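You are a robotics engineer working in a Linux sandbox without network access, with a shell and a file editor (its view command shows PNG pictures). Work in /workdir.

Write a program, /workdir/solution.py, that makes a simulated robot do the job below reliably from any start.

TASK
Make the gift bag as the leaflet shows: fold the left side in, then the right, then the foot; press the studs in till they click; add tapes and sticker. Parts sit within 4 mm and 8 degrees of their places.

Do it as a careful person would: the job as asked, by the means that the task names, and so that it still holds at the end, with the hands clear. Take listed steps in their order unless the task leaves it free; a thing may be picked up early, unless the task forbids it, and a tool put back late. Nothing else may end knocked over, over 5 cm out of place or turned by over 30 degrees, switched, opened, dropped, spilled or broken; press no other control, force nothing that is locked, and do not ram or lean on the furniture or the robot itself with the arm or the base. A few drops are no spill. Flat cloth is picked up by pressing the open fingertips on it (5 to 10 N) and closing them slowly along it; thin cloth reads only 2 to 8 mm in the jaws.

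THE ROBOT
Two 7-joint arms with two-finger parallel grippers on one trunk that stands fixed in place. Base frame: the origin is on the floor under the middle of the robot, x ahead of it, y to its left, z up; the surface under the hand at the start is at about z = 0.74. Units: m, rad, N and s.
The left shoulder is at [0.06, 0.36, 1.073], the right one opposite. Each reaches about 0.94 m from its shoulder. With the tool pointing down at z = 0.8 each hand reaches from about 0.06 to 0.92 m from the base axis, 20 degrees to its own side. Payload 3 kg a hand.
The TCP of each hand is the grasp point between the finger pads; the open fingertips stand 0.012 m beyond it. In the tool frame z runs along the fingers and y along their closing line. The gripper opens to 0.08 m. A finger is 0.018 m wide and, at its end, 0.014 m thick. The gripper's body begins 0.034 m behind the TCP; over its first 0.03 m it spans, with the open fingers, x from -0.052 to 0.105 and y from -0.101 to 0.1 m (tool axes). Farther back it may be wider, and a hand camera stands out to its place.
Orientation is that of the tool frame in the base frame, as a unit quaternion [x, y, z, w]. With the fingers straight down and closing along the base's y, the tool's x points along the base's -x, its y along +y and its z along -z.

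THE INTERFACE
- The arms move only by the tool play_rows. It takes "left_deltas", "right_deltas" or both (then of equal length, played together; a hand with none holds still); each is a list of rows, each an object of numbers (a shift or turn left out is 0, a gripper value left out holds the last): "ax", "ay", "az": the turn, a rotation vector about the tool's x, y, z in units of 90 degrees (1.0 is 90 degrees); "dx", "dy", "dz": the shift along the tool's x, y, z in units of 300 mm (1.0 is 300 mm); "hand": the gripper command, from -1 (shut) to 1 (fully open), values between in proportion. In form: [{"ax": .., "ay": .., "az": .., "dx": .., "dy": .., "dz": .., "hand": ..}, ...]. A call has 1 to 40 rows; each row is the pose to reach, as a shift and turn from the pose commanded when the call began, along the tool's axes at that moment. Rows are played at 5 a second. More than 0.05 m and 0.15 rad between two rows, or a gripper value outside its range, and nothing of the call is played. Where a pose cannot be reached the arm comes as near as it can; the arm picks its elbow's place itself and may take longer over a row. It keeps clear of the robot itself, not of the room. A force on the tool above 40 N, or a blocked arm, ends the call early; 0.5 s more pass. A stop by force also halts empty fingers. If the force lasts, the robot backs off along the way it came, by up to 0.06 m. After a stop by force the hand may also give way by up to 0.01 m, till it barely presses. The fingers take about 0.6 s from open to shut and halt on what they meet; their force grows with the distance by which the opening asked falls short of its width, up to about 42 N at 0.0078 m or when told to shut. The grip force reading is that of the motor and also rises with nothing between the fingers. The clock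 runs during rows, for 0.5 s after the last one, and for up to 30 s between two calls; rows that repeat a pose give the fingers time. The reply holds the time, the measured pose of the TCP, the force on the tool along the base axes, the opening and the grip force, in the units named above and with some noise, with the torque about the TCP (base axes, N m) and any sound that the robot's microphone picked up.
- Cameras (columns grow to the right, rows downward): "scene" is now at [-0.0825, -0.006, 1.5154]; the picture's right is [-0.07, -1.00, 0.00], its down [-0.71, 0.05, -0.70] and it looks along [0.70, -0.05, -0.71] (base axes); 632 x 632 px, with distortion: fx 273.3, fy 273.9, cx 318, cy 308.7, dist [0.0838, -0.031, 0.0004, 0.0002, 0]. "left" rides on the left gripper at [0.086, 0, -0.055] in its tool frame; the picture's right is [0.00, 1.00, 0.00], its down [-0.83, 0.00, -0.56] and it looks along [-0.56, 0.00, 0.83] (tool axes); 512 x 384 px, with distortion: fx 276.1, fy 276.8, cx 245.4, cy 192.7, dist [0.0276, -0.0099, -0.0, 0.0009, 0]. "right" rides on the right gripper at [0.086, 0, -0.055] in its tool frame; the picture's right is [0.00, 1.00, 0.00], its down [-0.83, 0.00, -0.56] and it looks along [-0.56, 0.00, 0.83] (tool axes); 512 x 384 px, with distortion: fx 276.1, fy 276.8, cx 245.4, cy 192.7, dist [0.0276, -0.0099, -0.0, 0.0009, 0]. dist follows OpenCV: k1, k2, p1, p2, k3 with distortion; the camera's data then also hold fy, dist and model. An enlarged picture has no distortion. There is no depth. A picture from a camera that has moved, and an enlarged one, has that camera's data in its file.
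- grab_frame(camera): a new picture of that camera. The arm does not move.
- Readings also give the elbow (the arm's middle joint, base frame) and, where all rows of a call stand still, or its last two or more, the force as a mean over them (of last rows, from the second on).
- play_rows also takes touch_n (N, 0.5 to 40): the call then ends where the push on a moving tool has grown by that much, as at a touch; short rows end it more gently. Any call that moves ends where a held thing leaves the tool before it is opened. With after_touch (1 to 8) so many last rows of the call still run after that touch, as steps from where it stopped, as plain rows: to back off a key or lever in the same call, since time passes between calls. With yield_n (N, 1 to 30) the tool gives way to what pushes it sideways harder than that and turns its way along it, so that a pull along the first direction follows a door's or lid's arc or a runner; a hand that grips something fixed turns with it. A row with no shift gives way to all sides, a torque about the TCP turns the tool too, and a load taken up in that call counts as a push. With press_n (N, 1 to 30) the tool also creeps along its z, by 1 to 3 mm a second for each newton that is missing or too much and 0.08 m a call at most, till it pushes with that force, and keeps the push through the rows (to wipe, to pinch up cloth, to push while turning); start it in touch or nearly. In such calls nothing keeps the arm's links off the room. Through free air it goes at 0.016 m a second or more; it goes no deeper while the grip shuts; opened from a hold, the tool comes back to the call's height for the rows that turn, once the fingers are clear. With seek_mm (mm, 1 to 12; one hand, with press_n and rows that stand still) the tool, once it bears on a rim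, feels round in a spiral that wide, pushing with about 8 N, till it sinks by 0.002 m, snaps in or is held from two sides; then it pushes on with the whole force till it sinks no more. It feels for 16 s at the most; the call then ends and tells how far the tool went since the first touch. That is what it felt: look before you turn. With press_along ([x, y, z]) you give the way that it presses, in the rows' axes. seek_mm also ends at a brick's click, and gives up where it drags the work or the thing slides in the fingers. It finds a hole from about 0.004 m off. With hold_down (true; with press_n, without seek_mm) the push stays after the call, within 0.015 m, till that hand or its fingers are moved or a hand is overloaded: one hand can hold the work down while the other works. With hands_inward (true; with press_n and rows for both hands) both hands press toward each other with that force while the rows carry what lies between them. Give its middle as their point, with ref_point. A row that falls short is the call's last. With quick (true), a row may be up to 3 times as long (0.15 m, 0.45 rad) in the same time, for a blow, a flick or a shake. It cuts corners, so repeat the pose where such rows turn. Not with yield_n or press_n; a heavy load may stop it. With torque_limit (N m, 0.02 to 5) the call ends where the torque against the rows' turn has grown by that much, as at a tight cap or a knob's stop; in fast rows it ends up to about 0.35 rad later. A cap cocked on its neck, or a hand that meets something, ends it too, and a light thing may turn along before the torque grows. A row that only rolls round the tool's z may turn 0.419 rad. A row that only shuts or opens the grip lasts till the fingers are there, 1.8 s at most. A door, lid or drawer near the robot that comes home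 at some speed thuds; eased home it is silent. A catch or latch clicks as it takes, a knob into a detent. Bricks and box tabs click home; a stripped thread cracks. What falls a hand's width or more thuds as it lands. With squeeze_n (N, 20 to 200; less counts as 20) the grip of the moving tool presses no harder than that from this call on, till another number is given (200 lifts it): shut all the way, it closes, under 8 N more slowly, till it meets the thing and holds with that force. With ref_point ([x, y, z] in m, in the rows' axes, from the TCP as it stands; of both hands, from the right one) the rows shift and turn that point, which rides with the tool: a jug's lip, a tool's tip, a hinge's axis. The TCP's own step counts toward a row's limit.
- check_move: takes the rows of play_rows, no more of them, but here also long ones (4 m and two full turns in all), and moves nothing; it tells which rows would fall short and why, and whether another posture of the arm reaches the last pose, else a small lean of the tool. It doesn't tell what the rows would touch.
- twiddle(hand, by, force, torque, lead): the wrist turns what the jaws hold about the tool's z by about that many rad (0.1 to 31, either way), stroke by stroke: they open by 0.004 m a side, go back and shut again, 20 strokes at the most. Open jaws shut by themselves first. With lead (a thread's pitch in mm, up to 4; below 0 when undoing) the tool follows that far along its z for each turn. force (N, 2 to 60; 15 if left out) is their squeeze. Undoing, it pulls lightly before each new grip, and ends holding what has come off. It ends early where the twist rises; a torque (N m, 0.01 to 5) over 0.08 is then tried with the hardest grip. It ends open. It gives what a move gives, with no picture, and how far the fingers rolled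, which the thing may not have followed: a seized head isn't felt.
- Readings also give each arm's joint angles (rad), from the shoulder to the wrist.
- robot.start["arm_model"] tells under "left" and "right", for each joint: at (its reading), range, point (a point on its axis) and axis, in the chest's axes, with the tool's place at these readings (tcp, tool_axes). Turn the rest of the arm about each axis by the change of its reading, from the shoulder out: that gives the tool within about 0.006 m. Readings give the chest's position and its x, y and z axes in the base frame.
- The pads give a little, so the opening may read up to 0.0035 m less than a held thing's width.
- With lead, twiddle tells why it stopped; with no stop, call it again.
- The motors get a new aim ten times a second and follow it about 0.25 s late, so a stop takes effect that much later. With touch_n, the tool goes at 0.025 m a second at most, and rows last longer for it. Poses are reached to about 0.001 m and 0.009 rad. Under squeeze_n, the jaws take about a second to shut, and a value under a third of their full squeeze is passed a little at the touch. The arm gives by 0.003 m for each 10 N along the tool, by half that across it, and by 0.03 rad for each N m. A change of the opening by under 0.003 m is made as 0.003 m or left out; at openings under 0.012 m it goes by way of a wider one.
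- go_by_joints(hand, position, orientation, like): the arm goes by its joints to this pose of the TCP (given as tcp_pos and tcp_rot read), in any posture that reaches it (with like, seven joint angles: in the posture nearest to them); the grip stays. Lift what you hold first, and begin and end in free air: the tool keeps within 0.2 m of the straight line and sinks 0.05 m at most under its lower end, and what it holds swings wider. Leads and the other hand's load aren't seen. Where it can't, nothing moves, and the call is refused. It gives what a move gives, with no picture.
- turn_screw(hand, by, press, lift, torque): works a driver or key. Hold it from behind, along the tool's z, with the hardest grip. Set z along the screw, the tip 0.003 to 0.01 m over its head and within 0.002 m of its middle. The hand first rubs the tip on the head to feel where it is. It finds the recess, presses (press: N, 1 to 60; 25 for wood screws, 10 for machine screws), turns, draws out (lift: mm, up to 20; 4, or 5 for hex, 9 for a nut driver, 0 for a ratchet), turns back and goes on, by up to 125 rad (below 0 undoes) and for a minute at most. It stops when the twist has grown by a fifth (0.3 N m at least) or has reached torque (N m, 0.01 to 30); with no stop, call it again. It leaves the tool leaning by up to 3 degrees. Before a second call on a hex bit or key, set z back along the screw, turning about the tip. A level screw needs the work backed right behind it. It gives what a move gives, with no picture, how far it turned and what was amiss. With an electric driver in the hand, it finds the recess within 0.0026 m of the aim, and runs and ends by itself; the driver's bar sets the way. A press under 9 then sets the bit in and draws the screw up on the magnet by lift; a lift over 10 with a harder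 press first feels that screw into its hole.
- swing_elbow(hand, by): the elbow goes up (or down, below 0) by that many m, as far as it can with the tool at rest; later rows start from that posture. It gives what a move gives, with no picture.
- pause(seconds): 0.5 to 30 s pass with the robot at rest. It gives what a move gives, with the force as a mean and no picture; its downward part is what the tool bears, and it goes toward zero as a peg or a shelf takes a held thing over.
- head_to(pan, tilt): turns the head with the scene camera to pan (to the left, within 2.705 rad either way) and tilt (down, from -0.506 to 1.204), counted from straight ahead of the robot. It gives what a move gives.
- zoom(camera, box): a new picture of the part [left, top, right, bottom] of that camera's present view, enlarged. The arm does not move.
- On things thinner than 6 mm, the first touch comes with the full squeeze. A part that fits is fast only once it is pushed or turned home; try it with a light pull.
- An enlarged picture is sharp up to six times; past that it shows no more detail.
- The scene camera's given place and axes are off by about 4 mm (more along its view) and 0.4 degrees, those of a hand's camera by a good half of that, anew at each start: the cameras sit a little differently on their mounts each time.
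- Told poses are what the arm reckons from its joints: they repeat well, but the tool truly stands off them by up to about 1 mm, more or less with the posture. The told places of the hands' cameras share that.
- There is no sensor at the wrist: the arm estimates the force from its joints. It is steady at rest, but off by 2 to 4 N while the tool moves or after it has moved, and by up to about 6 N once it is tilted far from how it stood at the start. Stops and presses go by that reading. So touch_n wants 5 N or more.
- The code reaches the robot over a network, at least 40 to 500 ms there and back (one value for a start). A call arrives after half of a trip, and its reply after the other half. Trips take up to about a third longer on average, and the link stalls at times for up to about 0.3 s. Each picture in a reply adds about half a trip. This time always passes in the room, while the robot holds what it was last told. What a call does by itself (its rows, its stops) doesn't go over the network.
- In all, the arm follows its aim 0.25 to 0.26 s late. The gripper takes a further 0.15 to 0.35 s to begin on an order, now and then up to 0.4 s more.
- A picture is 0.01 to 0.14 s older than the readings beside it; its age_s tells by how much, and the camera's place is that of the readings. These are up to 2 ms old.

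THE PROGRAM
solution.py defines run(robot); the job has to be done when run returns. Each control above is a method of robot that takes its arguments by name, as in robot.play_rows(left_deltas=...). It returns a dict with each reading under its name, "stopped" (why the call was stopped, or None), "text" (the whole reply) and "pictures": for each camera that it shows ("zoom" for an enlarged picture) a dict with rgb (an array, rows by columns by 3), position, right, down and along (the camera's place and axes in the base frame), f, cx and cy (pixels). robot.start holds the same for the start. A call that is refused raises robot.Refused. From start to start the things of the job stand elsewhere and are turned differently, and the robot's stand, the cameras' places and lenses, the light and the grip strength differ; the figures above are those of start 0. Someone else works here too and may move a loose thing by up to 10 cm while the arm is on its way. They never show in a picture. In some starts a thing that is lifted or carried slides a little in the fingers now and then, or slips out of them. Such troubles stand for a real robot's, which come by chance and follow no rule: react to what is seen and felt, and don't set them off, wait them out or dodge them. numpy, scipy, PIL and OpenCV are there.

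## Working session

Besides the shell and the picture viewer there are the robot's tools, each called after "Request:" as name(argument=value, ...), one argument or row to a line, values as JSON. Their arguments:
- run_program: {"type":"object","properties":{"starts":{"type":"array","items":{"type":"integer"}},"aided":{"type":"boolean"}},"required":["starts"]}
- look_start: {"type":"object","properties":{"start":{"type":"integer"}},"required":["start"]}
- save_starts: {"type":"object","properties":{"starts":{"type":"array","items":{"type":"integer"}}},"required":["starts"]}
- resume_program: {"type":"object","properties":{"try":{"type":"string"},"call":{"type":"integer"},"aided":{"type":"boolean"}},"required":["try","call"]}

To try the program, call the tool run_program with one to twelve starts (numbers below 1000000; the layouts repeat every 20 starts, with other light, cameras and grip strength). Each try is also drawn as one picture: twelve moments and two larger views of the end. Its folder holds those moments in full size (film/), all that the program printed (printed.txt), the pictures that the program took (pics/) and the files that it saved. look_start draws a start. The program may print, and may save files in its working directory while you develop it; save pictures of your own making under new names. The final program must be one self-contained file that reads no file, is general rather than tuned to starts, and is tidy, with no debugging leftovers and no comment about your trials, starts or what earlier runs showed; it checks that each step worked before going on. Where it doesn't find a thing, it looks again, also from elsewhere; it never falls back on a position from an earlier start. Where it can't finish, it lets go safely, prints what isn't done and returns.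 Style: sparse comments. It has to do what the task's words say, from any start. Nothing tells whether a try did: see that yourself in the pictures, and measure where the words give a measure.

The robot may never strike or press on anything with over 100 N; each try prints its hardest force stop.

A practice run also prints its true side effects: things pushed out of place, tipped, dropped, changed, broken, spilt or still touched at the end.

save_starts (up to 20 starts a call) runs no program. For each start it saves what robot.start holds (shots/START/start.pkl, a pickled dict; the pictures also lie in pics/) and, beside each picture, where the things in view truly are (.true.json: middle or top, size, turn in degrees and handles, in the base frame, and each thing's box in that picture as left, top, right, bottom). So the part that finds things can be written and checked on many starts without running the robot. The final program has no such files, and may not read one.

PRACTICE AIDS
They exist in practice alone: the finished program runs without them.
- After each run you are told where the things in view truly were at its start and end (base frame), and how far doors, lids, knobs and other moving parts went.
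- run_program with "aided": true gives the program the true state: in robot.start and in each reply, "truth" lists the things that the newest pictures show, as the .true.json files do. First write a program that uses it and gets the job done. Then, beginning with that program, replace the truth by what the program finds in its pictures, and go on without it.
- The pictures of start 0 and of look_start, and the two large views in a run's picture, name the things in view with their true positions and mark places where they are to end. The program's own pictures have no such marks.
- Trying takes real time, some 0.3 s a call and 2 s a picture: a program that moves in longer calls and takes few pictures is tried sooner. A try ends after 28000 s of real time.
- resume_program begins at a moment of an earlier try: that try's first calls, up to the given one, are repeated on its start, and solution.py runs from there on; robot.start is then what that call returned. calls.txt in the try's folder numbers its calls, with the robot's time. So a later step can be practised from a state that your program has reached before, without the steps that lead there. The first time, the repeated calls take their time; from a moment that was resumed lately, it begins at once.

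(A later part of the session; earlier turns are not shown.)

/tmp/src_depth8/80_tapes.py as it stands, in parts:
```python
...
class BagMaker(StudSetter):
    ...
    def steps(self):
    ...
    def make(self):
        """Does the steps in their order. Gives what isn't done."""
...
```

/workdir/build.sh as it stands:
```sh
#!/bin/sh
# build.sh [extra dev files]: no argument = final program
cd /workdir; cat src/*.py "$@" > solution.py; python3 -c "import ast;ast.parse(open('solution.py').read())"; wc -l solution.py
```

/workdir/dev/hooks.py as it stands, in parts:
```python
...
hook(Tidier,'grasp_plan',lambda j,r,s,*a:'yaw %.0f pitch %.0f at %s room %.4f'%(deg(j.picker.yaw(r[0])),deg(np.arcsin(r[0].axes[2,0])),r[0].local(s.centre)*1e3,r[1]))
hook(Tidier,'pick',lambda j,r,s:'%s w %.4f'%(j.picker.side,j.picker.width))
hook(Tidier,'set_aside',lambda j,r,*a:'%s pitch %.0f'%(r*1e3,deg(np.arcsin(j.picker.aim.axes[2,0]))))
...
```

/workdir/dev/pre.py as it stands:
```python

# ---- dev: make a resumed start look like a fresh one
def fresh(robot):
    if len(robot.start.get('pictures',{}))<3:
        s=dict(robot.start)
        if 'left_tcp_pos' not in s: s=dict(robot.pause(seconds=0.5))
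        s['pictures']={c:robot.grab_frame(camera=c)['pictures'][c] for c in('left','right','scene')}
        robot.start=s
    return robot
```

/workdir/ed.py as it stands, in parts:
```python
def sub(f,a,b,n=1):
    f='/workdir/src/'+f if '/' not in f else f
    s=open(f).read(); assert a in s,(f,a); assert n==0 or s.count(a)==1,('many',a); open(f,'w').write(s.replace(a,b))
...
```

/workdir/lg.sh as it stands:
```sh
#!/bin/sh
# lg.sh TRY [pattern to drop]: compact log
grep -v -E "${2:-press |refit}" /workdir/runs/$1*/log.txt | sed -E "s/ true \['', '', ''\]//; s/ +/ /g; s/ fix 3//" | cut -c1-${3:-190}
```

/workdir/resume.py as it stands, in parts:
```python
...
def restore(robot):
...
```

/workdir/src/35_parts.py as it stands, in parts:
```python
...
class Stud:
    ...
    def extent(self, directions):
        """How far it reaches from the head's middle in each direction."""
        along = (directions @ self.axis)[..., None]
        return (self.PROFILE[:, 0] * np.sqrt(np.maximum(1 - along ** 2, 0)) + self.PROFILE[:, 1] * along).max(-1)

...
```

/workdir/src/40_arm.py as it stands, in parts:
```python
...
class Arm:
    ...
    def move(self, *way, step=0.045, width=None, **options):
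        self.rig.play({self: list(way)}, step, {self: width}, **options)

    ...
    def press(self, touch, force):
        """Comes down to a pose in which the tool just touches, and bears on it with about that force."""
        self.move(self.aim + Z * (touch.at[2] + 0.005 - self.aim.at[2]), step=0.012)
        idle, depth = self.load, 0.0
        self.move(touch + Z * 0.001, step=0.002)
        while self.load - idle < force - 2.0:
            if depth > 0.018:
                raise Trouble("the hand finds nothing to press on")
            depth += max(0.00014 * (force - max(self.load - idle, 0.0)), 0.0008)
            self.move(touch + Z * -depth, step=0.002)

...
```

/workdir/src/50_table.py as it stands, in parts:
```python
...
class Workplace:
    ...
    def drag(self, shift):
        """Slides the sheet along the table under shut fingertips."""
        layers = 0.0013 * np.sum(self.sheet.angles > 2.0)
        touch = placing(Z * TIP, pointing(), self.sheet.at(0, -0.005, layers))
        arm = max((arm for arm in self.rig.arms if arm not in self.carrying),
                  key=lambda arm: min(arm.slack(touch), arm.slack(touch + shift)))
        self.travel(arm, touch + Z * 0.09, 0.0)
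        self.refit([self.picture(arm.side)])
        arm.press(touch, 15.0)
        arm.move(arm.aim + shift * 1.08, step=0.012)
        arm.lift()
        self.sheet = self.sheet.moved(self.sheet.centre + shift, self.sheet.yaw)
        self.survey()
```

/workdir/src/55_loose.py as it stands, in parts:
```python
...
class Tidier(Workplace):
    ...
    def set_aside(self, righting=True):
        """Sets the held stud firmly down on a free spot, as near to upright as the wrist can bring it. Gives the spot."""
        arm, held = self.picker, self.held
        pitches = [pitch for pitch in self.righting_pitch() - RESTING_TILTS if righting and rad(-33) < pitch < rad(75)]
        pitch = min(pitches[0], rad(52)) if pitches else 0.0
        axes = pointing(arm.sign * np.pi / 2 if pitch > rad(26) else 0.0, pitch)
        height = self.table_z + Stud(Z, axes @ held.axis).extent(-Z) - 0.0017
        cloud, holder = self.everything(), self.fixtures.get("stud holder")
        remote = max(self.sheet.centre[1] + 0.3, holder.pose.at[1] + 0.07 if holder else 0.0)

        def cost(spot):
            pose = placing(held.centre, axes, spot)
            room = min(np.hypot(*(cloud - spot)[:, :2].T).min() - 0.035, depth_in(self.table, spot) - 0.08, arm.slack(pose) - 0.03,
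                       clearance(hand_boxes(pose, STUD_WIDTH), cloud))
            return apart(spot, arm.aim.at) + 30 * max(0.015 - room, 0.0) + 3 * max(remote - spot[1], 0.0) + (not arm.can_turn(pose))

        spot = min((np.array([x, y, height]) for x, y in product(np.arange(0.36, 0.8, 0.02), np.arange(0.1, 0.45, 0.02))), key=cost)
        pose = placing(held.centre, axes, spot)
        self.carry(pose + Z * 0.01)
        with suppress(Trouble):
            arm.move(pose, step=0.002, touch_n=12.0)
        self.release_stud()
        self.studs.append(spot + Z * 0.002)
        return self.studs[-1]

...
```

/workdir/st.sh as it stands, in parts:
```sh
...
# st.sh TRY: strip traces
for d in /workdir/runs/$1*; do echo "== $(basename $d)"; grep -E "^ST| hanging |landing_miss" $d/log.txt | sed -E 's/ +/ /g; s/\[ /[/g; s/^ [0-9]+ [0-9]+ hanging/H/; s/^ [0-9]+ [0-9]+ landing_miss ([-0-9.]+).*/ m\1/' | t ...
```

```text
truly, parts that move: printed sheet right flap turns from 180 (shut) to 0 (open) degrees: 19.7 at the start, 19.7 to 180.3 on the way, 179.4 at the end; printed sheet left flap turns from 180 (shut) to 0 (open) degrees: 19.7 at the start, 19.7 to 180.3 on the way, 179.3 at the end; printed sheet foot flap turns from 180 (shut) to 0 (open) degrees: 32 at the start, 32 to 180.3 on the way, 166.3 at the end
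Traceback (most recent call last):
  File "solution.py", line 1713, in run
    undone = BagMaker(robot).make()
  File "solution.py", line 1706, in make
    while steps and self.attempt(*steps[0]):
                    ~~~~~~~~~~~~^^^^^^^^^^^
  File "solution.py", line 1744, in g
    r=f(self,*a,**k)
  File "solution.py", line 1687, in attempt
    step(*arguments)
    ~~~~^^^^^^^^^^^^
  File "solution.py", line 1472, in set_stud
    self.fetch_stud(DEEP if self.filled else PROUD)
    ~~~~~~~~~~~~~~~^^^^^^^^^^^^^^^^^^^^^^^^^^^^^^^^
  File "solution.py", line 1423, in fetch_stud
    self.pick(stud, seat if stud.tilt < rad(7) else DEEP)
    ~~~~~~~~~^^^^^^^^^^^^^^^^^^^^^^^^^^^^^^^^^^^^^^^^^^^^
  File "solution.py", line 1745, in g
    if after: log('%4d %5.0f  %s'%(rig.n,getattr(rig,'clock',0),name),after(self,r,*a))
                                                                      ~~~~~^^^^^^^^^^^
TypeError: <lambda>() takes 3 positional arguments but 4 were given

start 137: the program crashed; ended at 330 s after 199 calls; force stops 1, the hardest at 40 N; side effects: press stud is still touched; picture: runs/117_start137/film.png
truly, at the start (base frame, m): printed sheet middle [0.399, -0.142, 0.74], turned 76.0 degrees; white tape strip middle [0.467, -0.402, 0.785], turned -104.0 degrees; white tape strip middle [0.525, -0.416, 0.785], turned -104.0 degrees; purple sticker middle [0.589, -0.43, 0.786], turned -104.0 degrees; gold press stud middle [0.512, 0.173, 0.747], turned -85.0 degrees; gold press stud middle [0.426, 0.235, 0.747], turned 100.0 degrees; gold press stud middle [0.363, 0.269, 0.747], turned 2.0 degrees; printed sheet left flap middle [0.369, -0.262, 0.756], turned to 19.5 degrees (shut 180.0, open 0.0); leaflet middle [0.665, -0.028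, 0.873], turned -88.0 degrees; stud holder middle [0.418, 0.19, 0.748], turned -90.0 degrees; printed sheet foot flap middle [0.524, -0.172, 0.751], turned to 32.0 degrees (shut 180.0, open 0.0); tape strip holder middle [0.525, -0.437, 0.762], turned -104.0 degrees; printed sheet right flap middle [0.427, -0.021, 0.756], turned to 19.5 degrees (shut 180.0, open 0.0)
truly, at the end (base frame, m): printed sheet middle [0.371, -0.063, 0.74], turned -88.0 degrees; white tape strip middle [0.467, -0.402, 0.785], turned -104.0 degrees; white tape strip middle [0.525, -0.416, 0.785], turned -104.0 degrees; purple sticker middle [0.589, -0.43, 0.786], turned -104.0 degrees; gold press stud middle [0.426, 0.236, 0.755], turned 100.0 degrees; gold press stud middle [0.363, 0.269, 0.747], turned 2.0 degrees; stud holder middle [0.418, 0.19, 0.748], turned -90.0 degrees; printed sheet left flap middle [0.371, -0.029, 0.742], turned to 179.3 degrees (shut 180.0, open 0.0); printed sheet foot flap middle [0.28, -0.067, 0.749], turned to 166.4 degrees (shut 180.0, open 0.0); printed sheet right flap middle [0.374, -0.097, 0.744], turned to 179.4 degrees (shut 180.0, open 0.0); leaflet middle [0.665, -0.028, 0.873], turned -88.0 degrees; tape strip holder middle [0.525, -0.437, 0.762], turned -104.0 degrees
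truly, parts that move: printed sheet left flap turns from 180 (shut) to 0 (open) degrees: 19.5 at the start, 17.9 to 180.3 on the way, 179.3 at the end; printed sheet foot flap turns from 180 (shut) to 0 (open) degrees: 32 at the start, 32 to 180.3 on the way, 166.4 at the end; printed sheet right flap turns from 180 (shut) to 0 (open) degrees: 19.5 at the start, 18.8 to 180.3 on the way, 179.4 at the end
folding the left side: stopped in row 2 (left hand): the force on the tool passed its limit at 40 N (the readings are from after the stop); the commanded pose is now the measured one
Traceback (most recent call last):
  File "solution.py", line 1713, in run
    undone = BagMaker(robot).make()
  File "solution.py", line 1706, in make
    while steps and self.attempt(*steps[0]):
                    ~~~~~~~~~~~~^^^^^^^^^^^
  File "solution.py", line 1744, in g
    r=f(self,*a,**k)
  File "solution.py", line 1687, in attempt
    step(*arguments)
    ~~~~^^^^^^^^^^^^
  File "solution.py", line 1472, in set_stud
    self.fetch_stud(DEEP if self.filled else PROUD)
    ~~~~~~~~~~~~~~~^^^^^^^^^^^^^^^^^^^^^^^^^^^^^^^^
  File "solution.py", line 1423, in fetch_stud
    self.pick(stud, seat if stud.tilt < rad(7) else DEEP)
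    ~~~~~~~~~^^^^^^^^^^^^^^^^^^^^^^^^^^^^^^^^^^^^^^^^^^^^
  File "solution.py", line 1745, in g
    if after: log('%4d %5.0f  %s'%(rig.n,getattr(rig,'clock',0),name),after(self,r,*a))
                                                                      ~~~~~^^^^^^^^^^^
TypeError: <lambda>() takes 3 positional arguments but 4 were given

start 138: the program crashed; ended at 266 s after 169 calls; force stops 0; side effects: press stud is still touched; picture: runs/117_start138/film.png
truly, at the start (base frame, m): printed sheet middle [0.508, 0.006, 0.74], turned -90.0 degrees; white tape strip middle [0.466, -0.296, 0.785], turned -93.0 degrees; white tape strip middle [0.526, -0.299, 0.785], turned -93.0 degrees; purple sticker middle [0.591, -0.3, 0.786], turned -93.0 degrees; gold press stud middle [0.528, 0.303, 0.747], turned 76.0 degrees; gold press stud middle [0.547, 0.071, 0.748], turned -109.0 degrees; stud holder middle [0.468, 0.24, 0.748], turned -90.0 degrees; leaflet middle [0.736, -0.034, 0.873], turned -88.0 degrees; printed sheet left flap middle [0.509, 0.129, 0.756], turned to 19.7 degrees (shut 180.0, open 0.0); tape strip holder middle [0.53, -0.319, 0.762], turned -93.0 degrees; printed sheet right flap middle [0.509, -0.118, 0.756], turned to 19.7 degrees (shut 180.0, open 0.0); printed sheet foot flap middle [0.38, 0.006, 0.751], turned to 32.0 degrees (shut 180.0, open 0.0)
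truly, at the end (base frame, m): printed sheet middle [0.502, 0.054, 0.74], turned -90.0 degrees; gold press stud middle [0.319, 0.224, 0.755], turned -116.0 degrees; gold press stud middle [0.528, 0.303, 0.747], turned 76.0 degrees; gold press stud middle [0.6, 0.321, 0.747], turned -42.0 degrees; stud holder middle [0.468, 0.24, 0.748], turned -90.0 degrees; printed sheet foot flap middle [0.41, 0.054, 0.749], turned to 166.5 degrees (shut 180.0, open 0.0); printed sheet left flap middle [0.503, 0.088, 0.742], turned to 179.3 degrees (shut 180.0, open 0.0); printed sheet right flap middle [0.503, 0.02, 0.744], turned to 179.4 degrees (shut 180.0, open 0.0)
truly, parts that move: printed sheet left flap turns from 180 (shut) to 0 (open) degrees: 19.7 at the start, 18.6 to 180.3 on the way, 179.3 at the end; printed sheet right flap turns from 180 (shut) to 0 (open) degrees: 19.7 at the start, 19.6 to 180.3 on the way, 179.4 at the end; printed sheet foot flap turns from 180 (shut) to 0 (open) degrees: 32 at the start, 32 to 180.3 on the way, 166.5 at the end
Traceback (most recent call last):
  File "solution.py", line 1713, in run
    undone = BagMaker(robot).make()
  File "solution.py", line 1706, in make
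    while steps and self.attempt(*steps[0]):
                    ~~~~~~~~~~~~^^^^^^^^^^^
  File "solution.py", line 1744, in g
    r=f(self,*a,**k)
  File "solution.py", line 1687, in attempt
    step(*arguments)
    ~~~~^^^^^^^^^^^^
  File "solution.py", line 1472, in set_stud
    self.fetch_stud(DEEP if self.filled else PROUD)
    ~~~~~~~~~~~~~~~^^^^^^^^^^^^^^^^^^^^^^^^^^^^^^^^
  File "solution.py", line 1423, in fetch_stud
    self.pick(stud, seat if stud.tilt < rad(7) else DEEP)
    ~~~~~~~~~^^^^^^^^^^^^^^^^^^^^^^^^^^^^^^^^^^^^^^^^^^^^
  File "solution.py", line 1745, in g
    if after: log('%4d %5.0f  %s'%(rig.n,getattr(rig,'clock',0),name),after(self,r,*a))
                                                                      ~~~~~^^^^^^^^^^^
TypeError: <lambda>() takes 3 positional arguments but 4 were given

start 139: the program crashed; ended at 409 s after 210 calls; force stops 0; side effects: press stud is still touched; picture: runs/117_start139/film.png
truly, at the start (base frame, m): printed sheet middle [0.522, -0.186, 0.74], turned -81.0 degrees; white tape strip middle [0.537, -0.45, 0.785], turned -66.0 degrees; white tape strip middle [0.592, -0.425, 0.785], turned -66.0 degrees; purple sticker middle [0.65, -0.396, 0.786], turned -66.0 degrees; gold press stud middle [0.521, -0.114, 0.748], turned -52.0 degrees; gold press stud middle [0.579, 0.007, 0.747], turned 65.0 degrees; tape strip holder middle [0.605, -0.441, 0.762], turned -66.0 degrees; printed sheet right flap middle [0.543, -0.308, 0.756], turned to 19.6 degrees (shut 180.0, open 0.0); printed sheet left flap middle [0.503, -0.064, 0.756], turned to 19.6 degrees (shut 180.0, open 0.0); stud holder middle [0.518, 0.19, 0.748], turned -90.0 degrees; printed sheet foot flap middle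 [0.396, -0.207, 0.751], turned to 32.0 degrees (shut 180.0, open 0.0); leaflet middle [0.777, -0.127, 0.873], turned -91.0 degrees
truly, at the end (base frame, m): printed sheet middle [0.493, -0.069, 0.74], turned -89.0 degrees; white tape strip middle [0.537, -0.45, 0.785], turned -66.0 degrees; white tape strip middle [0.592, -0.425, 0.785], turned -66.0 degrees; purple sticker middle [0.65, -0.396, 0.786], turned -66.0 degrees; gold press stud middle [0.541, 0.266, 0.747], turned -37.0 degrees; gold press stud middle [0.461, 0.26, 0.755], turned -75.0 degrees; stud holder middle [0.518, 0.19, 0.748], turned -90.0 degrees; printed sheet left flap middle [0.494, -0.035, 0.742], turned to 179.3 degrees (shut 180.0, open 0.0); printed sheet foot flap middle [0.402, -0.07, 0.749], turned to 166.5 degrees (shut 180.0, open 0.0); printed sheet right flap middle [0.495, -0.103, 0.744], turned to 179.4 degrees (shut 180.0, open 0.0); tape strip holder middle [0.605, -0.441, 0.762], turned -66.0 degrees
truly, parts that move: printed sheet right flap turns from 180 (shut) to 0 (open) degrees: 19.6 at the start, 19.6 to 180.3 on the way, 179.4 at the end; printed sheet left flap turns from 180 (shut) to 0 (open) degrees: 19.6 at the start, 19.2 to 180.3 on the way, 179.3 at the end; printed sheet foot flap turns from 180 (shut) to 0 (open) degrees: 32 at the start, 32 to 180.3 on the way, 166.5 at the end
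Traceback (most recent call last):
  File "solution.py", line 1713, in run
    undone = BagMaker(robot).make()
  File "solution.py", line 1706, in make
    while steps and self.attempt(*steps[0]):
                    ~~~~~~~~~~~~^^^^^^^^^^^
  File "solution.py", line 1744, in g
    r=f(self,*a,**k)
  File "solution.py", line 1687, in attempt
    step(*arguments)
    ~~~~^^^^^^^^^^^^
  File "solution.py", line 1472, in set_stud
    self.fetch_stud(DEEP if self.filled else PROUD)
    ~~~~~~~~~~~~~~~^^^^^^^^^^^^^^^^^^^^^^^^^^^^^^^^
  File "solution.py", line 1423, in fetch_stud
    self.pick(stud, seat if stud.tilt < rad(7) else DEEP)
    ~~~~~~~~~^^^^^^^^^^^^^^^^^^^^^^^^^^^^^^^^^^^^^^^^^^^^
  File "solution.py", line 1745, in g
    if after: log('%4d %5.0f  %s'%(rig.n,getattr(rig,'clock',0),name),after(self,r,*a))
                                                                      ~~~~~^^^^^^^^^^^
TypeError: <lambda>() takes 3 positional arguments but 4 were given

start 140: the program crashed; ended at 274 s after 182 calls; force stops 0; side effects: press stud is still touched; picture: runs/117_start140/film.png
truly, at the start (base frame, m): printed sheet middle [0.708, 0.084, 0.74], turned -99.0 degrees; white tape strip middle [0.639, -0.302, 0.785], turned -66.0 degrees; white tape strip middle [0.694, -0.278, 0.785], turned -66.0 degrees; purple sticker middle [0.753, -0.25, 0.786], turned -66.0 degrees; gold press stud middle [0.689, 0.266, 0.747], turned 38.0 degrees; gold press stud middle [0.815, 0.303, 0.747], turned 67.0 degrees; gold press stud middle [0.645, 0.16, 0.748], turned -151.0 degrees; printed sheet foot flap middle [0.581, 0.104, 0.751], turned to 32.0 degrees (shut 180.0, open 0.0); tape strip holder middle [0.707, -0.294, 0.762], turned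 -66.0 degrees; printed sheet right flap middle [0.69, -0.038, 0.756], turned to 19.7 degrees (shut 180.0, open 0.0); printed sheet left flap middle [0.728, 0.206, 0.756], turned to 19.7 degrees (shut 180.0, open 0.0); stud holder middle [0.718, 0.34, 0.748], turned -90.0 degrees
truly, at the end (base frame, m): printed sheet middle [0.721, 0.105, 0.74], turned -91.0 degrees; white tape strip middle [0.639, -0.302, 0.785], turned -66.0 degrees; white tape strip middle [0.694, -0.278, 0.785], turned -66.0 degrees; purple sticker middle [0.753, -0.25, 0.786], turned -66.0 degrees; gold press stud middle [0.689, 0.267, 0.756], turned 38.0 degrees; stud holder middle [0.718, 0.34, 0.748], turned -90.0 degrees; printed sheet left flap middle [0.723, 0.139, 0.742], turned to 179.3 degrees (shut 180.0, open 0.0); printed sheet foot flap middle [0.63, 0.106, 0.749], turned to 166.5 degrees (shut 180.0, open 0.0); printed sheet right flap middle [0.722, 0.071, 0.744], turned to 179.4 degrees (shut 180.0, open 0.0); leaflet middle [0.984, 0.091, 0.873], turned -90.0 degrees; bagged purple dress middle [0.304, -0.764, 0.845], turned 90.0 degrees
truly, parts that move: printed sheet foot flap turns from 180 (shut) to 0 (open) degrees: 32 at the start, 32 to 180.3 on the way, 166.5 at the end; printed sheet right flap turns from 180 (shut) to 0 (open) degrees: 19.7 at the start, 19.1 to 180.3 on the way, 179.4 at the end; printed sheet left flap turns from 180 (shut) to 0 (open) degrees: 19.7 at the start, 19.4 to 180.3 on the way, 179.3 at the end
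Traceback (most recent call last):
  File "solution.py", line 1713, in run
    undone = BagMaker(robot).make()
  File "solution.py", line 1706, in make
    while steps and self.attempt(*steps[0]):
                    ~~~~~~~~~~~~^^^^^^^^^^^
  File "solution.py", line 1744, in g
    r=f(self,*a,**k)
  File "solution.py", line 1687, in attempt
    step(*arguments)
    ~~~~^^^^^^^^^^^^
  File "solution.py", line 1472, in set_stud
    self.fetch_stud(DEEP if self.filled else PROUD)
    ~~~~~~~~~~~~~~~^^^^^^^^^^^^^^^^^^^^^^^^^^^^^^^^
  File "solution.py", line 1423, in fetch_stud
    self.pick(stud, seat if stud.tilt < rad(7) else DEEP)
    ~~~~~~~~~^^^^^^^^^^^^^^^^^^^^^^^^^^^^^^^^^^^^^^^^^^^^
  File "solution.py", line 1745, in g
    if after: log('%4d %5.0f  %s'%(rig.n,getattr(rig,'clock',0),name),after(self,r,*a))
                                                                      ~~~~~^^^^^^^^^^^
TypeError: <lambda>() takes 3 positional arguments but 4 were given

start 143: the program crashed; ended at 413 s after 250 calls; force stops 1, the hardest at 40 N; side effects: press stud is still touched; picture: runs/117_start143/film.png
truly, at the start (base frame, m): printed sheet middle [0.49, 0.015, 0.74], turned -110.0 degrees; white tape strip middle [0.368, -0.167, 0.785], turned -102.0 degrees; white tape strip middle [0.426, -0.18, 0.785], turned -102.0 degrees; purple sticker middle [0.49, -0.192, 0.786], turned -102.0 degrees; stud holder middle [0.468, 0.29, 0.748], turned -90.0 degrees; leaflet middle [0.736, 0.011, 0.873], turned -90.0 degrees; printed sheet left flap middle [0.532, 0.131, 0.756], turned to 19.7 degrees (shut 180.0, open 0.0); printed sheet foot flap middle [0.369, 0.058, 0.751], turned to 32.0 degrees (shut 180.0, open 0.0); printed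 sheet right flap middle [0.45, -0.102, 0.756], turned to 19.7 degrees (shut 180.0, open 0.0); tape strip holder middle [0.427, -0.201, 0.762], turned -102.0 degrees
truly, at the end (base frame, m): printed sheet middle [0.508, 0.093, 0.74], turned -91.0 degrees; gold press stud middle [0.315, 0.263, 0.755], turned 32.0 degrees; gold press stud middle [0.36, 0.357, 0.747], turned 167.0 degrees; gold press stud middle [0.42, 0.36, 0.747], turned 81.0 degrees; stud holder middle [0.468, 0.29, 0.748], turned -90.0 degrees; printed sheet foot flap middle [0.417, 0.094, 0.749], turned to 166.4 degrees (shut 180.0, open 0.0); printed sheet left flap middle [0.51, 0.127, 0.742], turned to 179.3 degrees (shut 180.0, open 0.0); printed sheet right flap middle [0.509, 0.059, 0.744], turned to 179.4 degrees (shut 180.0, open 0.0)
truly, parts that move: printed sheet left flap turns from 180 (shut) to 0 (open) degrees: 19.7 at the start, 18.1 to 180.3 on the way, 179.3 at the end; printed sheet foot flap turns from 180 (shut) to 0 (open) degrees: 32 at the start, 32 to 180.3 on the way, 166.4 at the end; printed sheet right flap turns from 180 (shut) to 0 (open) degrees: 19.7 at the start, 19.2 to 180.3 on the way, 179.4 at the end
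folding the left side: the stud isn't to be seen there
folding the foot: stopped in row 2 (left hand): the force on the tool passed its limit at 40 N (the readings are from after the stop); the commanded pose is now the measured one
Traceback (most recent call last):
  File "solution.py", line 1713, in run
    undone = BagMaker(robot).make()
  File "solution.py", line 1706, in make
    while steps and self.attempt(*steps[0]):
                    ~~~~~~~~~~~~^^^^^^^^^^^
  File "solution.py", line 1744, in g
    r=f(self,*a,**k)
  File "solution.py", line 1687, in attempt
    step(*arguments)
    ~~~~^^^^^^^^^^^^
  File "solution.py", line 1472, in set_stud
    self.fetch_stud(DEEP if self.filled else PROUD)
    ~~~~~~~~~~~~~~~^^^^^^^^^^^^^^^^^^^^^^^^^^^^^^^^
  File "solution.py", line 1423, in fetch_stud
    self.pick(stud, seat if stud.tilt < rad(7) else DEEP)
    ~~~~~~~~~^^^^^^^^^^^^^^^^^^^^^^^^^^^^^^^^^^^^^^^^^^^^
  File "solution.py", line 1745, in g
    if after: log('%4d %5.0f  %s'%(rig.n,getattr(rig,'clock',0),name),after(self,r,*a))
                                                                      ~~~~~^^^^^^^^^^^
TypeError: <lambda>() takes 3 positional arguments but 4 were given
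```

```bash
cd /workdir && sed -i "s/hook(Tidier,'pick',lambda j,r,s:/hook(Tidier,'pick',lambda j,r,*a:/" dev/hooks.py && for s in 131 135 137 143; do echo == $s; grep -B4 -A1 "passed its limit" runs/117_start$s/log.txt | sed -E 's/ +/ /g' | cut -c1-150; done; echo == 37; grep -B4 -A1 "passed its limit" runs/116_start37/log.txt | sed -E 's/ +/ /g' | cut -c1-150; grep -h " press " runs/117*/log.txt | awk '{print $4,$6,$8,$10,$12}' | sort -k2,2n -k3,3n | awk '{a[$2]=a[$2]" "$3"/"$4} END{for(k in a) print k":"a[k]}' | cut -c1-900
```

```text
== 131
 22 36 free_shift [ 0. 30. 0.] cost 0.030 room 0.010
 22 36 >drag [ 0. 30. 0.]
 24 44 refit S(0.466 -0.095 -102) err [ 0. -0.3 -0.2] 0.2 ang [19. 20. 33.] true ['19.5', '19.5', '32.0']
 31 52 press right want 15 load 15.5 depth 6.0 sunk -0.4
 ! 32 [] stopped in row 3 (right hand): the force on the tool passed its limit at 40 N (the readings are from after the stop); the commanded pose is n
 32 53 >recover 
== 135
 24 44 examine at [443.2 123.7 749.6] tilt 0 az 0 err [-0.8 0.7 -0.4] true tilt 0
 24 44 grasp_plan yaw 0 pitch 0 at [0. 0. 4.5] room 0.0140
 30 52 pick left w 0.0124
 31 57 carry [-0.4 0.1 -0.5]
 ! 34 [] stopped in row 1 (left hand): the force on the tool passed its limit at 40 N (the readings are from after the stop); the commanded pose is no
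 34 60 >recover 
== 137
 73 153 >fold 0
 73 153 free_shift [ 10. -60. 0.] cost 0.061 room 0.012
 77 160 refit S(0.369 -0.055 -88) err [-0.6 0.9 0.1] 0.5 ang [18. 18. 33.] true ['17.9', '18.8', '32.0']
 84 167 press right want 14 load 11.8 depth 4.8 sunk 0.2
 ! 90 [] stopped in row 2 (left hand): the force on the tool passed its limit at 40 N (the readings are from after the stop); the commanded pose is no
 90 178 >recover 
== 143
 176 291 survey S(0.507 0.094 -91) err [ 1.2 -0.4 0. ] 0.4 ang [175. 173. 31.] true ['', '', ''] studs [[361, 357], [316, 261], [421, 359]] fix 3
 176 291 free_shift [0. 0. 0.] cost 0.000 room 0.026
 179 299 refit S(0.507 0.094 -91) err [ 0.8 -0.2 0. ] 0.4 ang [175. 174. 29.] true ['174.7', '173.3', '32.0']
 188 308 press right want 14 load 15.4 depth 6.9 sunk -0.1
 ! 194 [] stopped in row 2 (left hand): the force on the tool passed its limit at 40 N (the readings are from after the stop); the commanded pose is n
 194 318 >recover 
== 37
 67 162 free_shift [ 20. -70. 0.] cost 0.073 room 0.004
 67 162 >drag [ 20. -70. 0.]
 69 168 refit S(0.357 -0.049 -89) err [0.9 0.3 0.2] -0.0 ang [18. 18. 33.] true ['17.6', '18.1', '32.0']
 75 176 press left want 15 load 13.9 depth 5.1 sunk 0.1
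 ! 76 [] stopped in row 2 (left hand): the force on the tool passed its limit at 40 N (the readings are from after the stop); the commanded pose is no
 76 177 >recover 
14: 10.6/4.8 11.0/3.9 11.0/4.5 11.1/4.6 11.7/4.7 11.8/4.8 11.9/5.6 11.9/5.0 12.2/3.6 12.4/3.8 12.6/4.8 12.8/4.8 13.2/3.6 13.4/5.0 13.6/3.7 13.6/3.8 13.7/3.6 13.9/4.6 14.0/4.6 14.2/5.2 14.2/4.7 14.2/5.1 14.4/5.9 14.4/8.2 14.5/5.2 14.7/5.0 14.9/4.5 15.4/6.9 15.5/4.8 15.6/5.1 15.7/5.5 15.8/4.8 15.8/6.1 16.3/3.7 16.5/5.8 17.0/9.8 17.4/8.4 17.8/5.4
15: 11.9/4.9 12.6/6.0 12.6/5.0 12.7/4.1 13.3/6.9 13.4/6.0 13.5/6.4 13.8/6.3 13.9/6.2 13.9/5.9 13.9/6.7 13.9/6.8 14.0/7.1 14.2/4.1 14.3/7.0 14.4/6.1 14.8/6.2 14.8/6.2 14.8/6.1 15.5/6.0 15.8/6.1 16.1/8.6 16.3/7.6
25: 23.2/7.7 23.8/6.5 23.9/5.6 23.9/8.2 24.6/10.5 24.8/8.5 24.9/10.7 25.1/6.9 25.2/7.6 25.2/10.0 25.3/10.1 25.6/8.6 26.1/10.7 26.1/8.0 26.2/9.2 26.3/8.4 26.6/11.8 26.6/9.8 26.7/6.9 26.7/9.8 26.7/8.6 26.8/9.5 26.9/8.2 27.0/10.2 27.0/9.5 27.1/8.8 27.1/9.2 27.2/14.8 27.8/9.9 27.8/8.4 27.9/12.8 28.4/12.8 28.7/10.2 29.0/8.7 29.1/9.3 29.7/8.0
```

```bash
cd /workdir && cat resume.py | head -40; cat dev/seat.py | head -30; sed -n '24,33p' runs/117_start131/calls.txt; sed -n '30,35p' runs/117_start135/calls.txt; ls runs/117_start131/ runs/117_start131/film
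```

```text
# resume.py TRY 'step name' [extra files]: builds a dev solution that goes on from that step; prints the call to resume at
import sys,glob,os
d=glob.glob('/workdir/runs/%s*'%sys.argv[1])[0]
st=[s for s in map(eval,open(d+'/states.txt')) if sys.argv[2] in s['step']][0]
open('/tmp/res.py','w').write(open('/workdir/dev/pre.py').read()+'''
ST=%r
def restore(robot):
    j=BagMaker(fresh(robot)); A=np.array
    j.rig.mounts={k:A(v) for k,v in ST['mounts'].items()}; j.rig.tints={k:A(v) for k,v in ST['tints'].items()}; j.rig.gaze=ST['gaze']; j.rig.n=ST['call']+3
    j.sheet=Sheet(ST['sheet']); j.table=A(ST['table']); j.table_z=ST['table_z']; j.filled=ST['filled']; j.studs=[A(s) for s in ST['studs']]
    j.fixtures={k:Box(Pose(a,b),A(c),A(d)) for k,(a,b,c,d) in ST['fixtures'].items()}; j.carrying={getattr(j,k) for k in ST['carrying']}
    for a,p in zip(j.rig.arms,ST['aims']): a.aim=Pose(*p)
    j.laid=list(LABELS[:sum('smoothing' in s[0] for s in list(j.steps())[:[s[0] for s in j.steps()].index(ST['step'].replace('taking','laying'))+1])])
    S=list(j.steps()); S=S[[s[0] for s in S].index(ST['step'].replace('taking','laying')):]; j.steps=lambda:S
    return j
def run(robot): print(restore(robot).make())
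'''%st)
os.system('/workdir/build.sh dev/hooks.py /tmp/res.py '+' '.join(sys.argv[3:])); print(os.path.basename(d),st['call'])
def st(j,place,tag):
    j.rig.picture('left'); t=T(j,'printed sheet'); 
    q=min(T(j,'gold press stud'),key=lambda q:apart(np.array(q['centre']),j.sheet.at(*place)))
    s=j.sheet.moved(np.array(t[0]['centre']),rad(t[0]['yaw'])) if t else j.sheet
    log(tag,'%.0fN'%j.left.load,s.local(np.array(q['centre']))*1e3-np.r_[place,0]*1e3,'tilt',q['tilt'],'bag',j.sheet.local(s.centre)[:2]*1e3,'clicks',j.rig.clicks,[(T(j,'printed sheet foot flap') or [{}])[0].get('now')])
def set_stud(self,place):
    self.make_room(self.stud_needs)
    self.fetch_stud(); arm=self.picker
    self.carry(self.stud_pose(place, self.held.centre) + Z * 0.018)
    self.sight_foot(place)
    touch=self.stud_pose(place, self.held.centre)
    st(self,place,'above')
    arm.move(touch + Z * 0.014, touch + Z * -0.0005, step=0.002); st(self,place,'down')
    arm.grip(STUD_WIDTH); self.held=None; st(self,place,'open')
    arm.move(arm.aim+Z*0.008,step=0.002); arm.move(arm.aim+Z*0.022,step=0.01); st(self,place,'up')
    top = placing(Z * TIP, arm.aim.axes, self.sheet.at(*place, 0.0157))
    arm.move(top+Z*0.02,width=0.0)
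    ok=self.push_home(top); st(self,place,'pressed')
    arm.lift(); st(self,place,'end')
    self.filled.append(place); self.sheet = self.sheet.bent(FOOT_FLAP, np.pi)
StudSetter.set_stud=set_stud
def run(robot):
    j=restore(robot)
    for p in STUD_PLACES: j.attempt('stud',j.set_stud,p)
24 43.7 s grab_frame
25 46.2 s play_rows
26 47.3 s play_rows
27 48.4 s play_rows
28 49.3 s play_rows
29 50.2 s play_rows
30 51.1 s play_rows
31 52.0 s play_rows
32 53.3 s play_rows
33 55.0 s play_rows
30 52.2 s play_rows
31 57.3 s play_rows
32 57.4 s grab_frame
33 59.1 s play_rows
34 60.4 s play_rows
35 62.0 s play_rows
runs/117_start131/:
calls.txt
film
film.png
log.txt
pics
printed.txt
solution.py
states.txt

runs/117_start131/film:
00_0s.png
01_18s.png
02_39s.png
03_55s.png
04_75s.png
05_92s.png
06_108s.png
07_131s.png
08_154s.png
09_189s.png
10_226s.png
11_262s.png
```

```bash
cd /workdir && cat > solution.py <<'E'
import numpy as np
def run(robot):
    def go(d,step,**k):
        n=int(np.ceil(abs(d)/step))
        r=robot.play_rows(right_deltas=[{'dy':d*(i+1)/n/0.3} for i in range(n)],**k)
        print(d,step,np.round(r['right_contact_force'],1),np.round(r['right_tcp_pos'],4),(r['stopped'] or '')[:70])
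        return r['stopped']
    print(robot.start['right_contact_force'],robot.start['right_tcp_pos'])
    for d,s in ((0.004,0.004),(0.004,0.004),(0.024,0.004),(-0.032,0.004),(0.032,0.008),(-0.032,0.008),(0.032,0.012),(-0.032,0.012)):
        if go(d,s): break
E
```

```text
(no output)
```

Request:
resume_program(
  try="117_start131",
  call=31,
  aided=true,
)

```text
start 131: the program ran to its end; ended at 60 s after 5 calls; force stops 1, the hardest at 40 N; side effects: sheet bag is still touched; picture: runs/118_start131/film.png
truly, at the start (base frame, m): printed sheet middle [0.466, -0.095, 0.74], turned -102.0 degrees; white tape strip middle [0.346, -0.388, 0.785], turned -84.0 degrees; white tape strip middle [0.405, -0.382, 0.785], turned -84.0 degrees; purple sticker middle [0.47, -0.373, 0.786], turned -84.0 degrees; gold press stud middle [0.594, 0.294, 0.747], turned 116.0 degrees; gold press stud middle [0.583, 0.213, 0.747], turned 18.0 degrees; leaflet middle [0.72, 0.022, 0.873], turned -90.0 degrees; tape strip holder middle [0.412, -0.401, 0.762], turned -84.0 degrees; stud holder middle [0.468, 0.24, 0.748], turned -90.0 degrees; printed sheet right flap middle [0.442, -0.217, 0.756], turned to 19.5 degrees (shut 180.0, open 0.0); printed sheet left flap middle [0.492, 0.025, 0.756], turned to 19.5 degrees (shut 180.0, open 0.0)
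truly, at the end (base frame, m): printed sheet middle [0.469, -0.075, 0.74], turned -102.0 degrees; white tape strip middle [0.346, -0.388, 0.785], turned -84.0 degrees; white tape strip middle [0.405, -0.382, 0.785], turned -84.0 degrees; purple sticker middle [0.47, -0.373, 0.786], turned -84.0 degrees; gold press stud middle [0.594, 0.294, 0.747], turned 116.0 degrees; gold press stud middle [0.583, 0.213, 0.747], turned 18.0 degrees; printed sheet foot flap middle [0.344, -0.049, 0.751], turned to 32.0 degrees (shut 180.0, open 0.0); printed sheet left flap middle [0.496, 0.046, 0.756], turned to 19.2 degrees (shut 180.0, open 0.0); printed sheet right flap middle [0.446, -0.197, 0.756], turned to 19.4 degrees (shut 180.0, open 0.0); leaflet middle [0.72, 0.022, 0.873], turned -90.0 degrees; stud holder middle [0.468, 0.24, 0.748], turned -90.0 degrees; tape strip holder middle [0.412, -0.401, 0.762], turned -84.0 degrees
truly, parts that move: printed sheet right flap turns from 180 (shut) to 0 (open) degrees: 19.5 at the start, 19.4 to 19.6 on the way, 19.4 at the end; printed sheet left flap turns from 180 (shut) to 0 (open) degrees: 19.5 at the start, 19.2 to 19.5 on the way, 19.2 at the end; printed sheet foot flap turns from 180 (shut) to 0 (open) degrees: 32 at the start, 32 to 32 on the way, 32 at the end
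[-4.7, -3.1, 15.5] [0.4608, -0.0943, 0.7531]
0.004 0.004 [-2.4 -5.6 14.9] [ 0.4617 -0.0921  0.7533] 
0.004 0.004 [-1.2 -6.8 14.2] [ 0.4627 -0.088   0.7529] 
0.024 0.004 [ 1.9 -6.1 13.6] [ 0.4625 -0.0635  0.753 ] 
-0.032 0.004 [ 1.2  4.6 11.5] [ 0.462  -0.0911  0.7531] 
0.032 0.008 [ 0.1 -0.2 -0.6] [ 0.4629 -0.0712  0.7533] stopped in row 4 (right hand): the force on the tool passed its limit
```

```bash
cd /workdir && cat > /tmp/e.py <<'E'
from ed import *
sub('src/50_table.py','arm.move(arm.aim + shift * 1.08, step=0.012)','arm.move(arm.aim + shift * 1.08, step=0.005)')
sub('src/40_arm.py','''            depth += max(0.00014 * (force - max(self.load - idle, 0.0)), 0.0008)
            self.move(touch + Z * -depth, step=0.002)''','''            depth += np.clip(0.00014 * (force - self.load + idle), 0.0008, 0.0022)
            self.move(touch + Z * -depth, step=0.0012)''')
sub('src/55_loose.py','.extent(-Z) - 0.0017','.extent(-Z) - 0.0014')
E
./py.sh /tmp/e.py
cat > /tmp/only.py <<'E'
def run(robot):
    j=restore(robot); S=[s for s in j.steps() if 'stud' in s[0]]; j.steps=lambda:S; print(j.make())
E
python3 resume.py 117_start133 'setting stud 1' dev/stat.py /tmp/only.py
```

```text
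1840 solution.py
117_start133 126
```

Request:
resume_program(
  try="117_start133",
  call=126,
  aided=true,
)

```text
start 133: the program ran to its end; ended at 432 s after 150 calls; force stops 6, the hardest at 70 N; side effects: none; picture: runs/119_start133/film.png
truly, at the start (base frame, m): printed sheet middle [0.429, -0.097, 0.74], turned -98.0 degrees; white tape strip middle [0.426, -0.386, 0.785], turned -126.0 degrees; white tape strip middle [0.475, -0.422, 0.785], turned -126.0 degrees; purple sticker middle [0.529, -0.458, 0.786], turned -126.0 degrees; gold press stud middle [0.445, 0.17, 0.747], turned -78.0 degrees; gold press stud middle [0.594, -0.089, 0.747], turned 46.0 degrees; gold press stud middle [0.588, -0.131, 0.747], turned 168.0 degrees; leaflet middle [0.73, -0.129, 0.873], turned -91.0 degrees; tape strip holder middle [0.467, -0.441, 0.762], turned -126.0 degrees; printed sheet right flap middle [0.414, -0.22, 0.756], turned to 19.5 degrees (shut 180.0, open 0.0); printed sheet left flap middle [0.448, 0.025, 0.756], turned to 19.5 degrees (shut 180.0, open 0.0); stud holder middle [0.452, 0.202, 0.748], turned -126.0 degrees; printed sheet foot flap middle [0.303, -0.08, 0.751], turned to 32.0 degrees (shut 180.0, open 0.0)
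truly, at the end (base frame, m): printed sheet middle [0.443, -0.04, 0.74], turned -97.0 degrees; white tape strip middle [0.426, -0.386, 0.785], turned -126.0 degrees; white tape strip middle [0.475, -0.422, 0.785], turned -126.0 degrees; purple sticker middle [0.529, -0.458, 0.786], turned -126.0 degrees; gold press stud middle [0.355, -0.029, 0.749], turned -137.0 degrees; gold press stud middle [0.607, -0.011, 0.747], turned -10.0 degrees; gold press stud middle [0.361, 0.026, 0.749], turned 160.0 degrees; tape strip holder middle [0.467, -0.441, 0.762], turned -126.0 degrees; stud holder middle [0.452, 0.202, 0.748], turned -126.0 degrees; box lid middle [0.63, 0.82, 0.897], turned -90.0 degrees
truly, parts that move: printed sheet right flap turns from 180 (shut) to 0 (open) degrees: 19.5 at the start, 19.5 to 180.3 on the way, 179.7 at the end; printed sheet left flap turns from 180 (shut) to 0 (open) degrees: 19.5 at the start, 19.5 to 180.3 on the way, 179.6 at the end; printed sheet foot flap turns from 180 (shut) to 0 (open) degrees: 32 at the start, 32 to 180.3 on the way, 179.6 at the end
setting stud 2: the stud has gone
setting stud 2: stopped in row 2 (left hand): the force on the tool passed its limit at 40 N (the readings are from after the stop); the commanded pose is now the measured one
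setting stud 3: stopped in row 2 (left hand): the force on the tool passed its limit at 58 N (the readings are from after the stop); the commanded pose is now the measured one
setting stud 3: stopped in row 2 (left hand): the force on the tool passed its limit at 46 N (the readings are from after the stop); the commanded pose is now the measured one
setting stud 3: stopped in row 6 (left hand): the force on the tool passed its limit at 40 N (the readings are from after the stop); the commanded pose is now the measured one
setting stud 3: the fingers missed the stud
setting stud 3: stopped in row 2 (left hand): the force on the tool passed its limit at 70 N (the readings are from after the stop); the commanded pose is now the measured one
setting stud 3: stopped in row 2 (left hand): the force on the tool passed its limit at 65 N (the readings are from after the stop); the commanded pose is now the measured one
['setting stud 3']
```

```bash
cd /workdir && ./lg.sh 119 'press |refit|free_shift' 130 | sed -E 's/stopped in (row [0-9]+).*at ([0-9]+ N).*/\1 \2/' | head -70
```

```text
 129 0 >attempt setting stud 1
 133 205 examine at [444.5 170.8 748.8] tilt 0 az 0 err [-0.5 0.8 -0.2] true tilt 0
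 133 205 grasp_plan yaw 53 pitch 0 at [-4. 0. 8.] room 0.0062
 139 216 pick left w 0.0125
 140 219 carry [-0.6 -0.1 -1.4]
 142 219 >push_home 
 ! 146 ['heard: snap'] None
 147 226 push_home True
 149 229 >attempt setting stud 2
 153 235 examine at [594.1 -88.8 748.8] tilt 0 az 0 err [ 0.1 0.2 -0.2] true tilt 0
 153 235 grasp_plan yaw 0 pitch 0 at [0. 0. 4.5] room 0.0100
 155 239 >recover 
 159 245 survey S(0.444 -0.044 -97) err [ 1.9 -0.2 -0.2] 0.6 ang [180. 180. 180.] studs [[586, -132], [602, -13]]
 163 254 examine at [606.5 -13. 746.8] tilt 92 az -95 err [-0.3 0. -0.1] true tilt 92
 163 254 grasp_plan yaw -95 pitch -15 at [-0. -0. 8.] room -0.0239
 ! 166 [] row 2 40 N
 166 258 >recover 
 170 263 survey S(0.444 -0.044 -97) err [ 2.2 -0.3 -0.2] 0.6 ang [180. 180. 180.] studs [[586, -132], [602, -13]]
 174 273 examine at [ 587.7 -130.8 748.8] tilt 0 az 0 err [-0.3 0.2 -0.2] true tilt 0
 174 273 grasp_plan yaw 0 pitch 0 at [0. 0. 4.5] room 0.0314
 180 282 pick left w 0.0125
 181 286 carry [-0.5 -0. -0.5]
IN [-1 2 11]/0 3N -> [ 0 2 10]/0 -1N
 190 294 >push_home 
 ! 193 ['heard: snap'] None
 194 299 push_home True
 195 301 >attempt setting stud 3
 199 307 examine at [606.2 -12.7 746.8] tilt 92 az -97 err [-0.5 0.3 -0.1] true tilt 92
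 199 307 grasp_plan yaw -97 pitch 0 at [-2.5 0. 5.8] room -0.0141
 ! 202 [] row 2 58 N
 202 311 >recover 
 208 320 survey S(0.444 -0.040 -97) err [ 1.4 -0. -0.1] -0.1 ang [180. 180. 180.] studs [[602, -13]]
 213 330 examine at [606.4 -12.9 746.8] tilt 92 az -96 err [-0.4 0.1 -0.1] true tilt 92
 213 330 grasp_plan yaw -96 pitch 0 at [-2.5 -0. 5.8] room -0.0141
 ! 216 [] row 2 46 N
 216 333 >recover 
 221 340 survey S(0.444 -0.040 -97) err [ 1.4 -0. -0.1] -0.1 ang [180. 180. 180.] studs [[602, -13]]
 226 350 examine at [606.3 -12.7 746.8] tilt 92 az -97 err [-0.5 0.3 -0.1] true tilt 92
 226 350 grasp_plan yaw -97 pitch 8 at [-2.5 -0. 6.7] room -0.0130
 ! 230 [] row 6 40 N
 230 356 >recover 
 236 364 survey S(0.444 -0.040 -97) err [ 1.4 -0.1 -0.1] -0.1 ang [180. 180. 180.] studs [[602, -13]]
 241 374 examine at [606.3 -12.9 746.8] tilt 92 az -97 err [-0.5 0. -0.1] true tilt 92
 241 374 grasp_plan yaw -97 pitch 15 at [-2.5 -0. 7.3] room -0.0109
 247 383 >recover 
 252 389 survey S(0.444 -0.040 -97) err [ 1.5 -0. -0.1] -0.1 ang [180. 180. 180.] studs [[602, -13]]
 256 399 examine at [606.4 -12.8 746.8] tilt 92 az -97 err [-0.3 0.2 -0.1] true tilt 92
 256 399 grasp_plan yaw -97 pitch 15 at [-2.5 -0. 7.3] room -0.0111
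 ! 259 [] row 2 70 N
 259 403 >recover 
 264 409 survey S(0.444 -0.040 -97) err [ 1.3 -0.1 -0.1] -0.1 ang [180. 180. 180.] studs [[602, -13]]
 269 419 examine at [606.3 -12.8 746.8] tilt 92 az -97 err [-0.4 0.2 -0.1] true tilt 92
 269 419 grasp_plan yaw -97 pitch 15 at [-2.5 0. 7.3] room -0.0110
 ! 272 [] row 2 65 N
 272 423 >attempt getting clear
 272 423 >recover 
```

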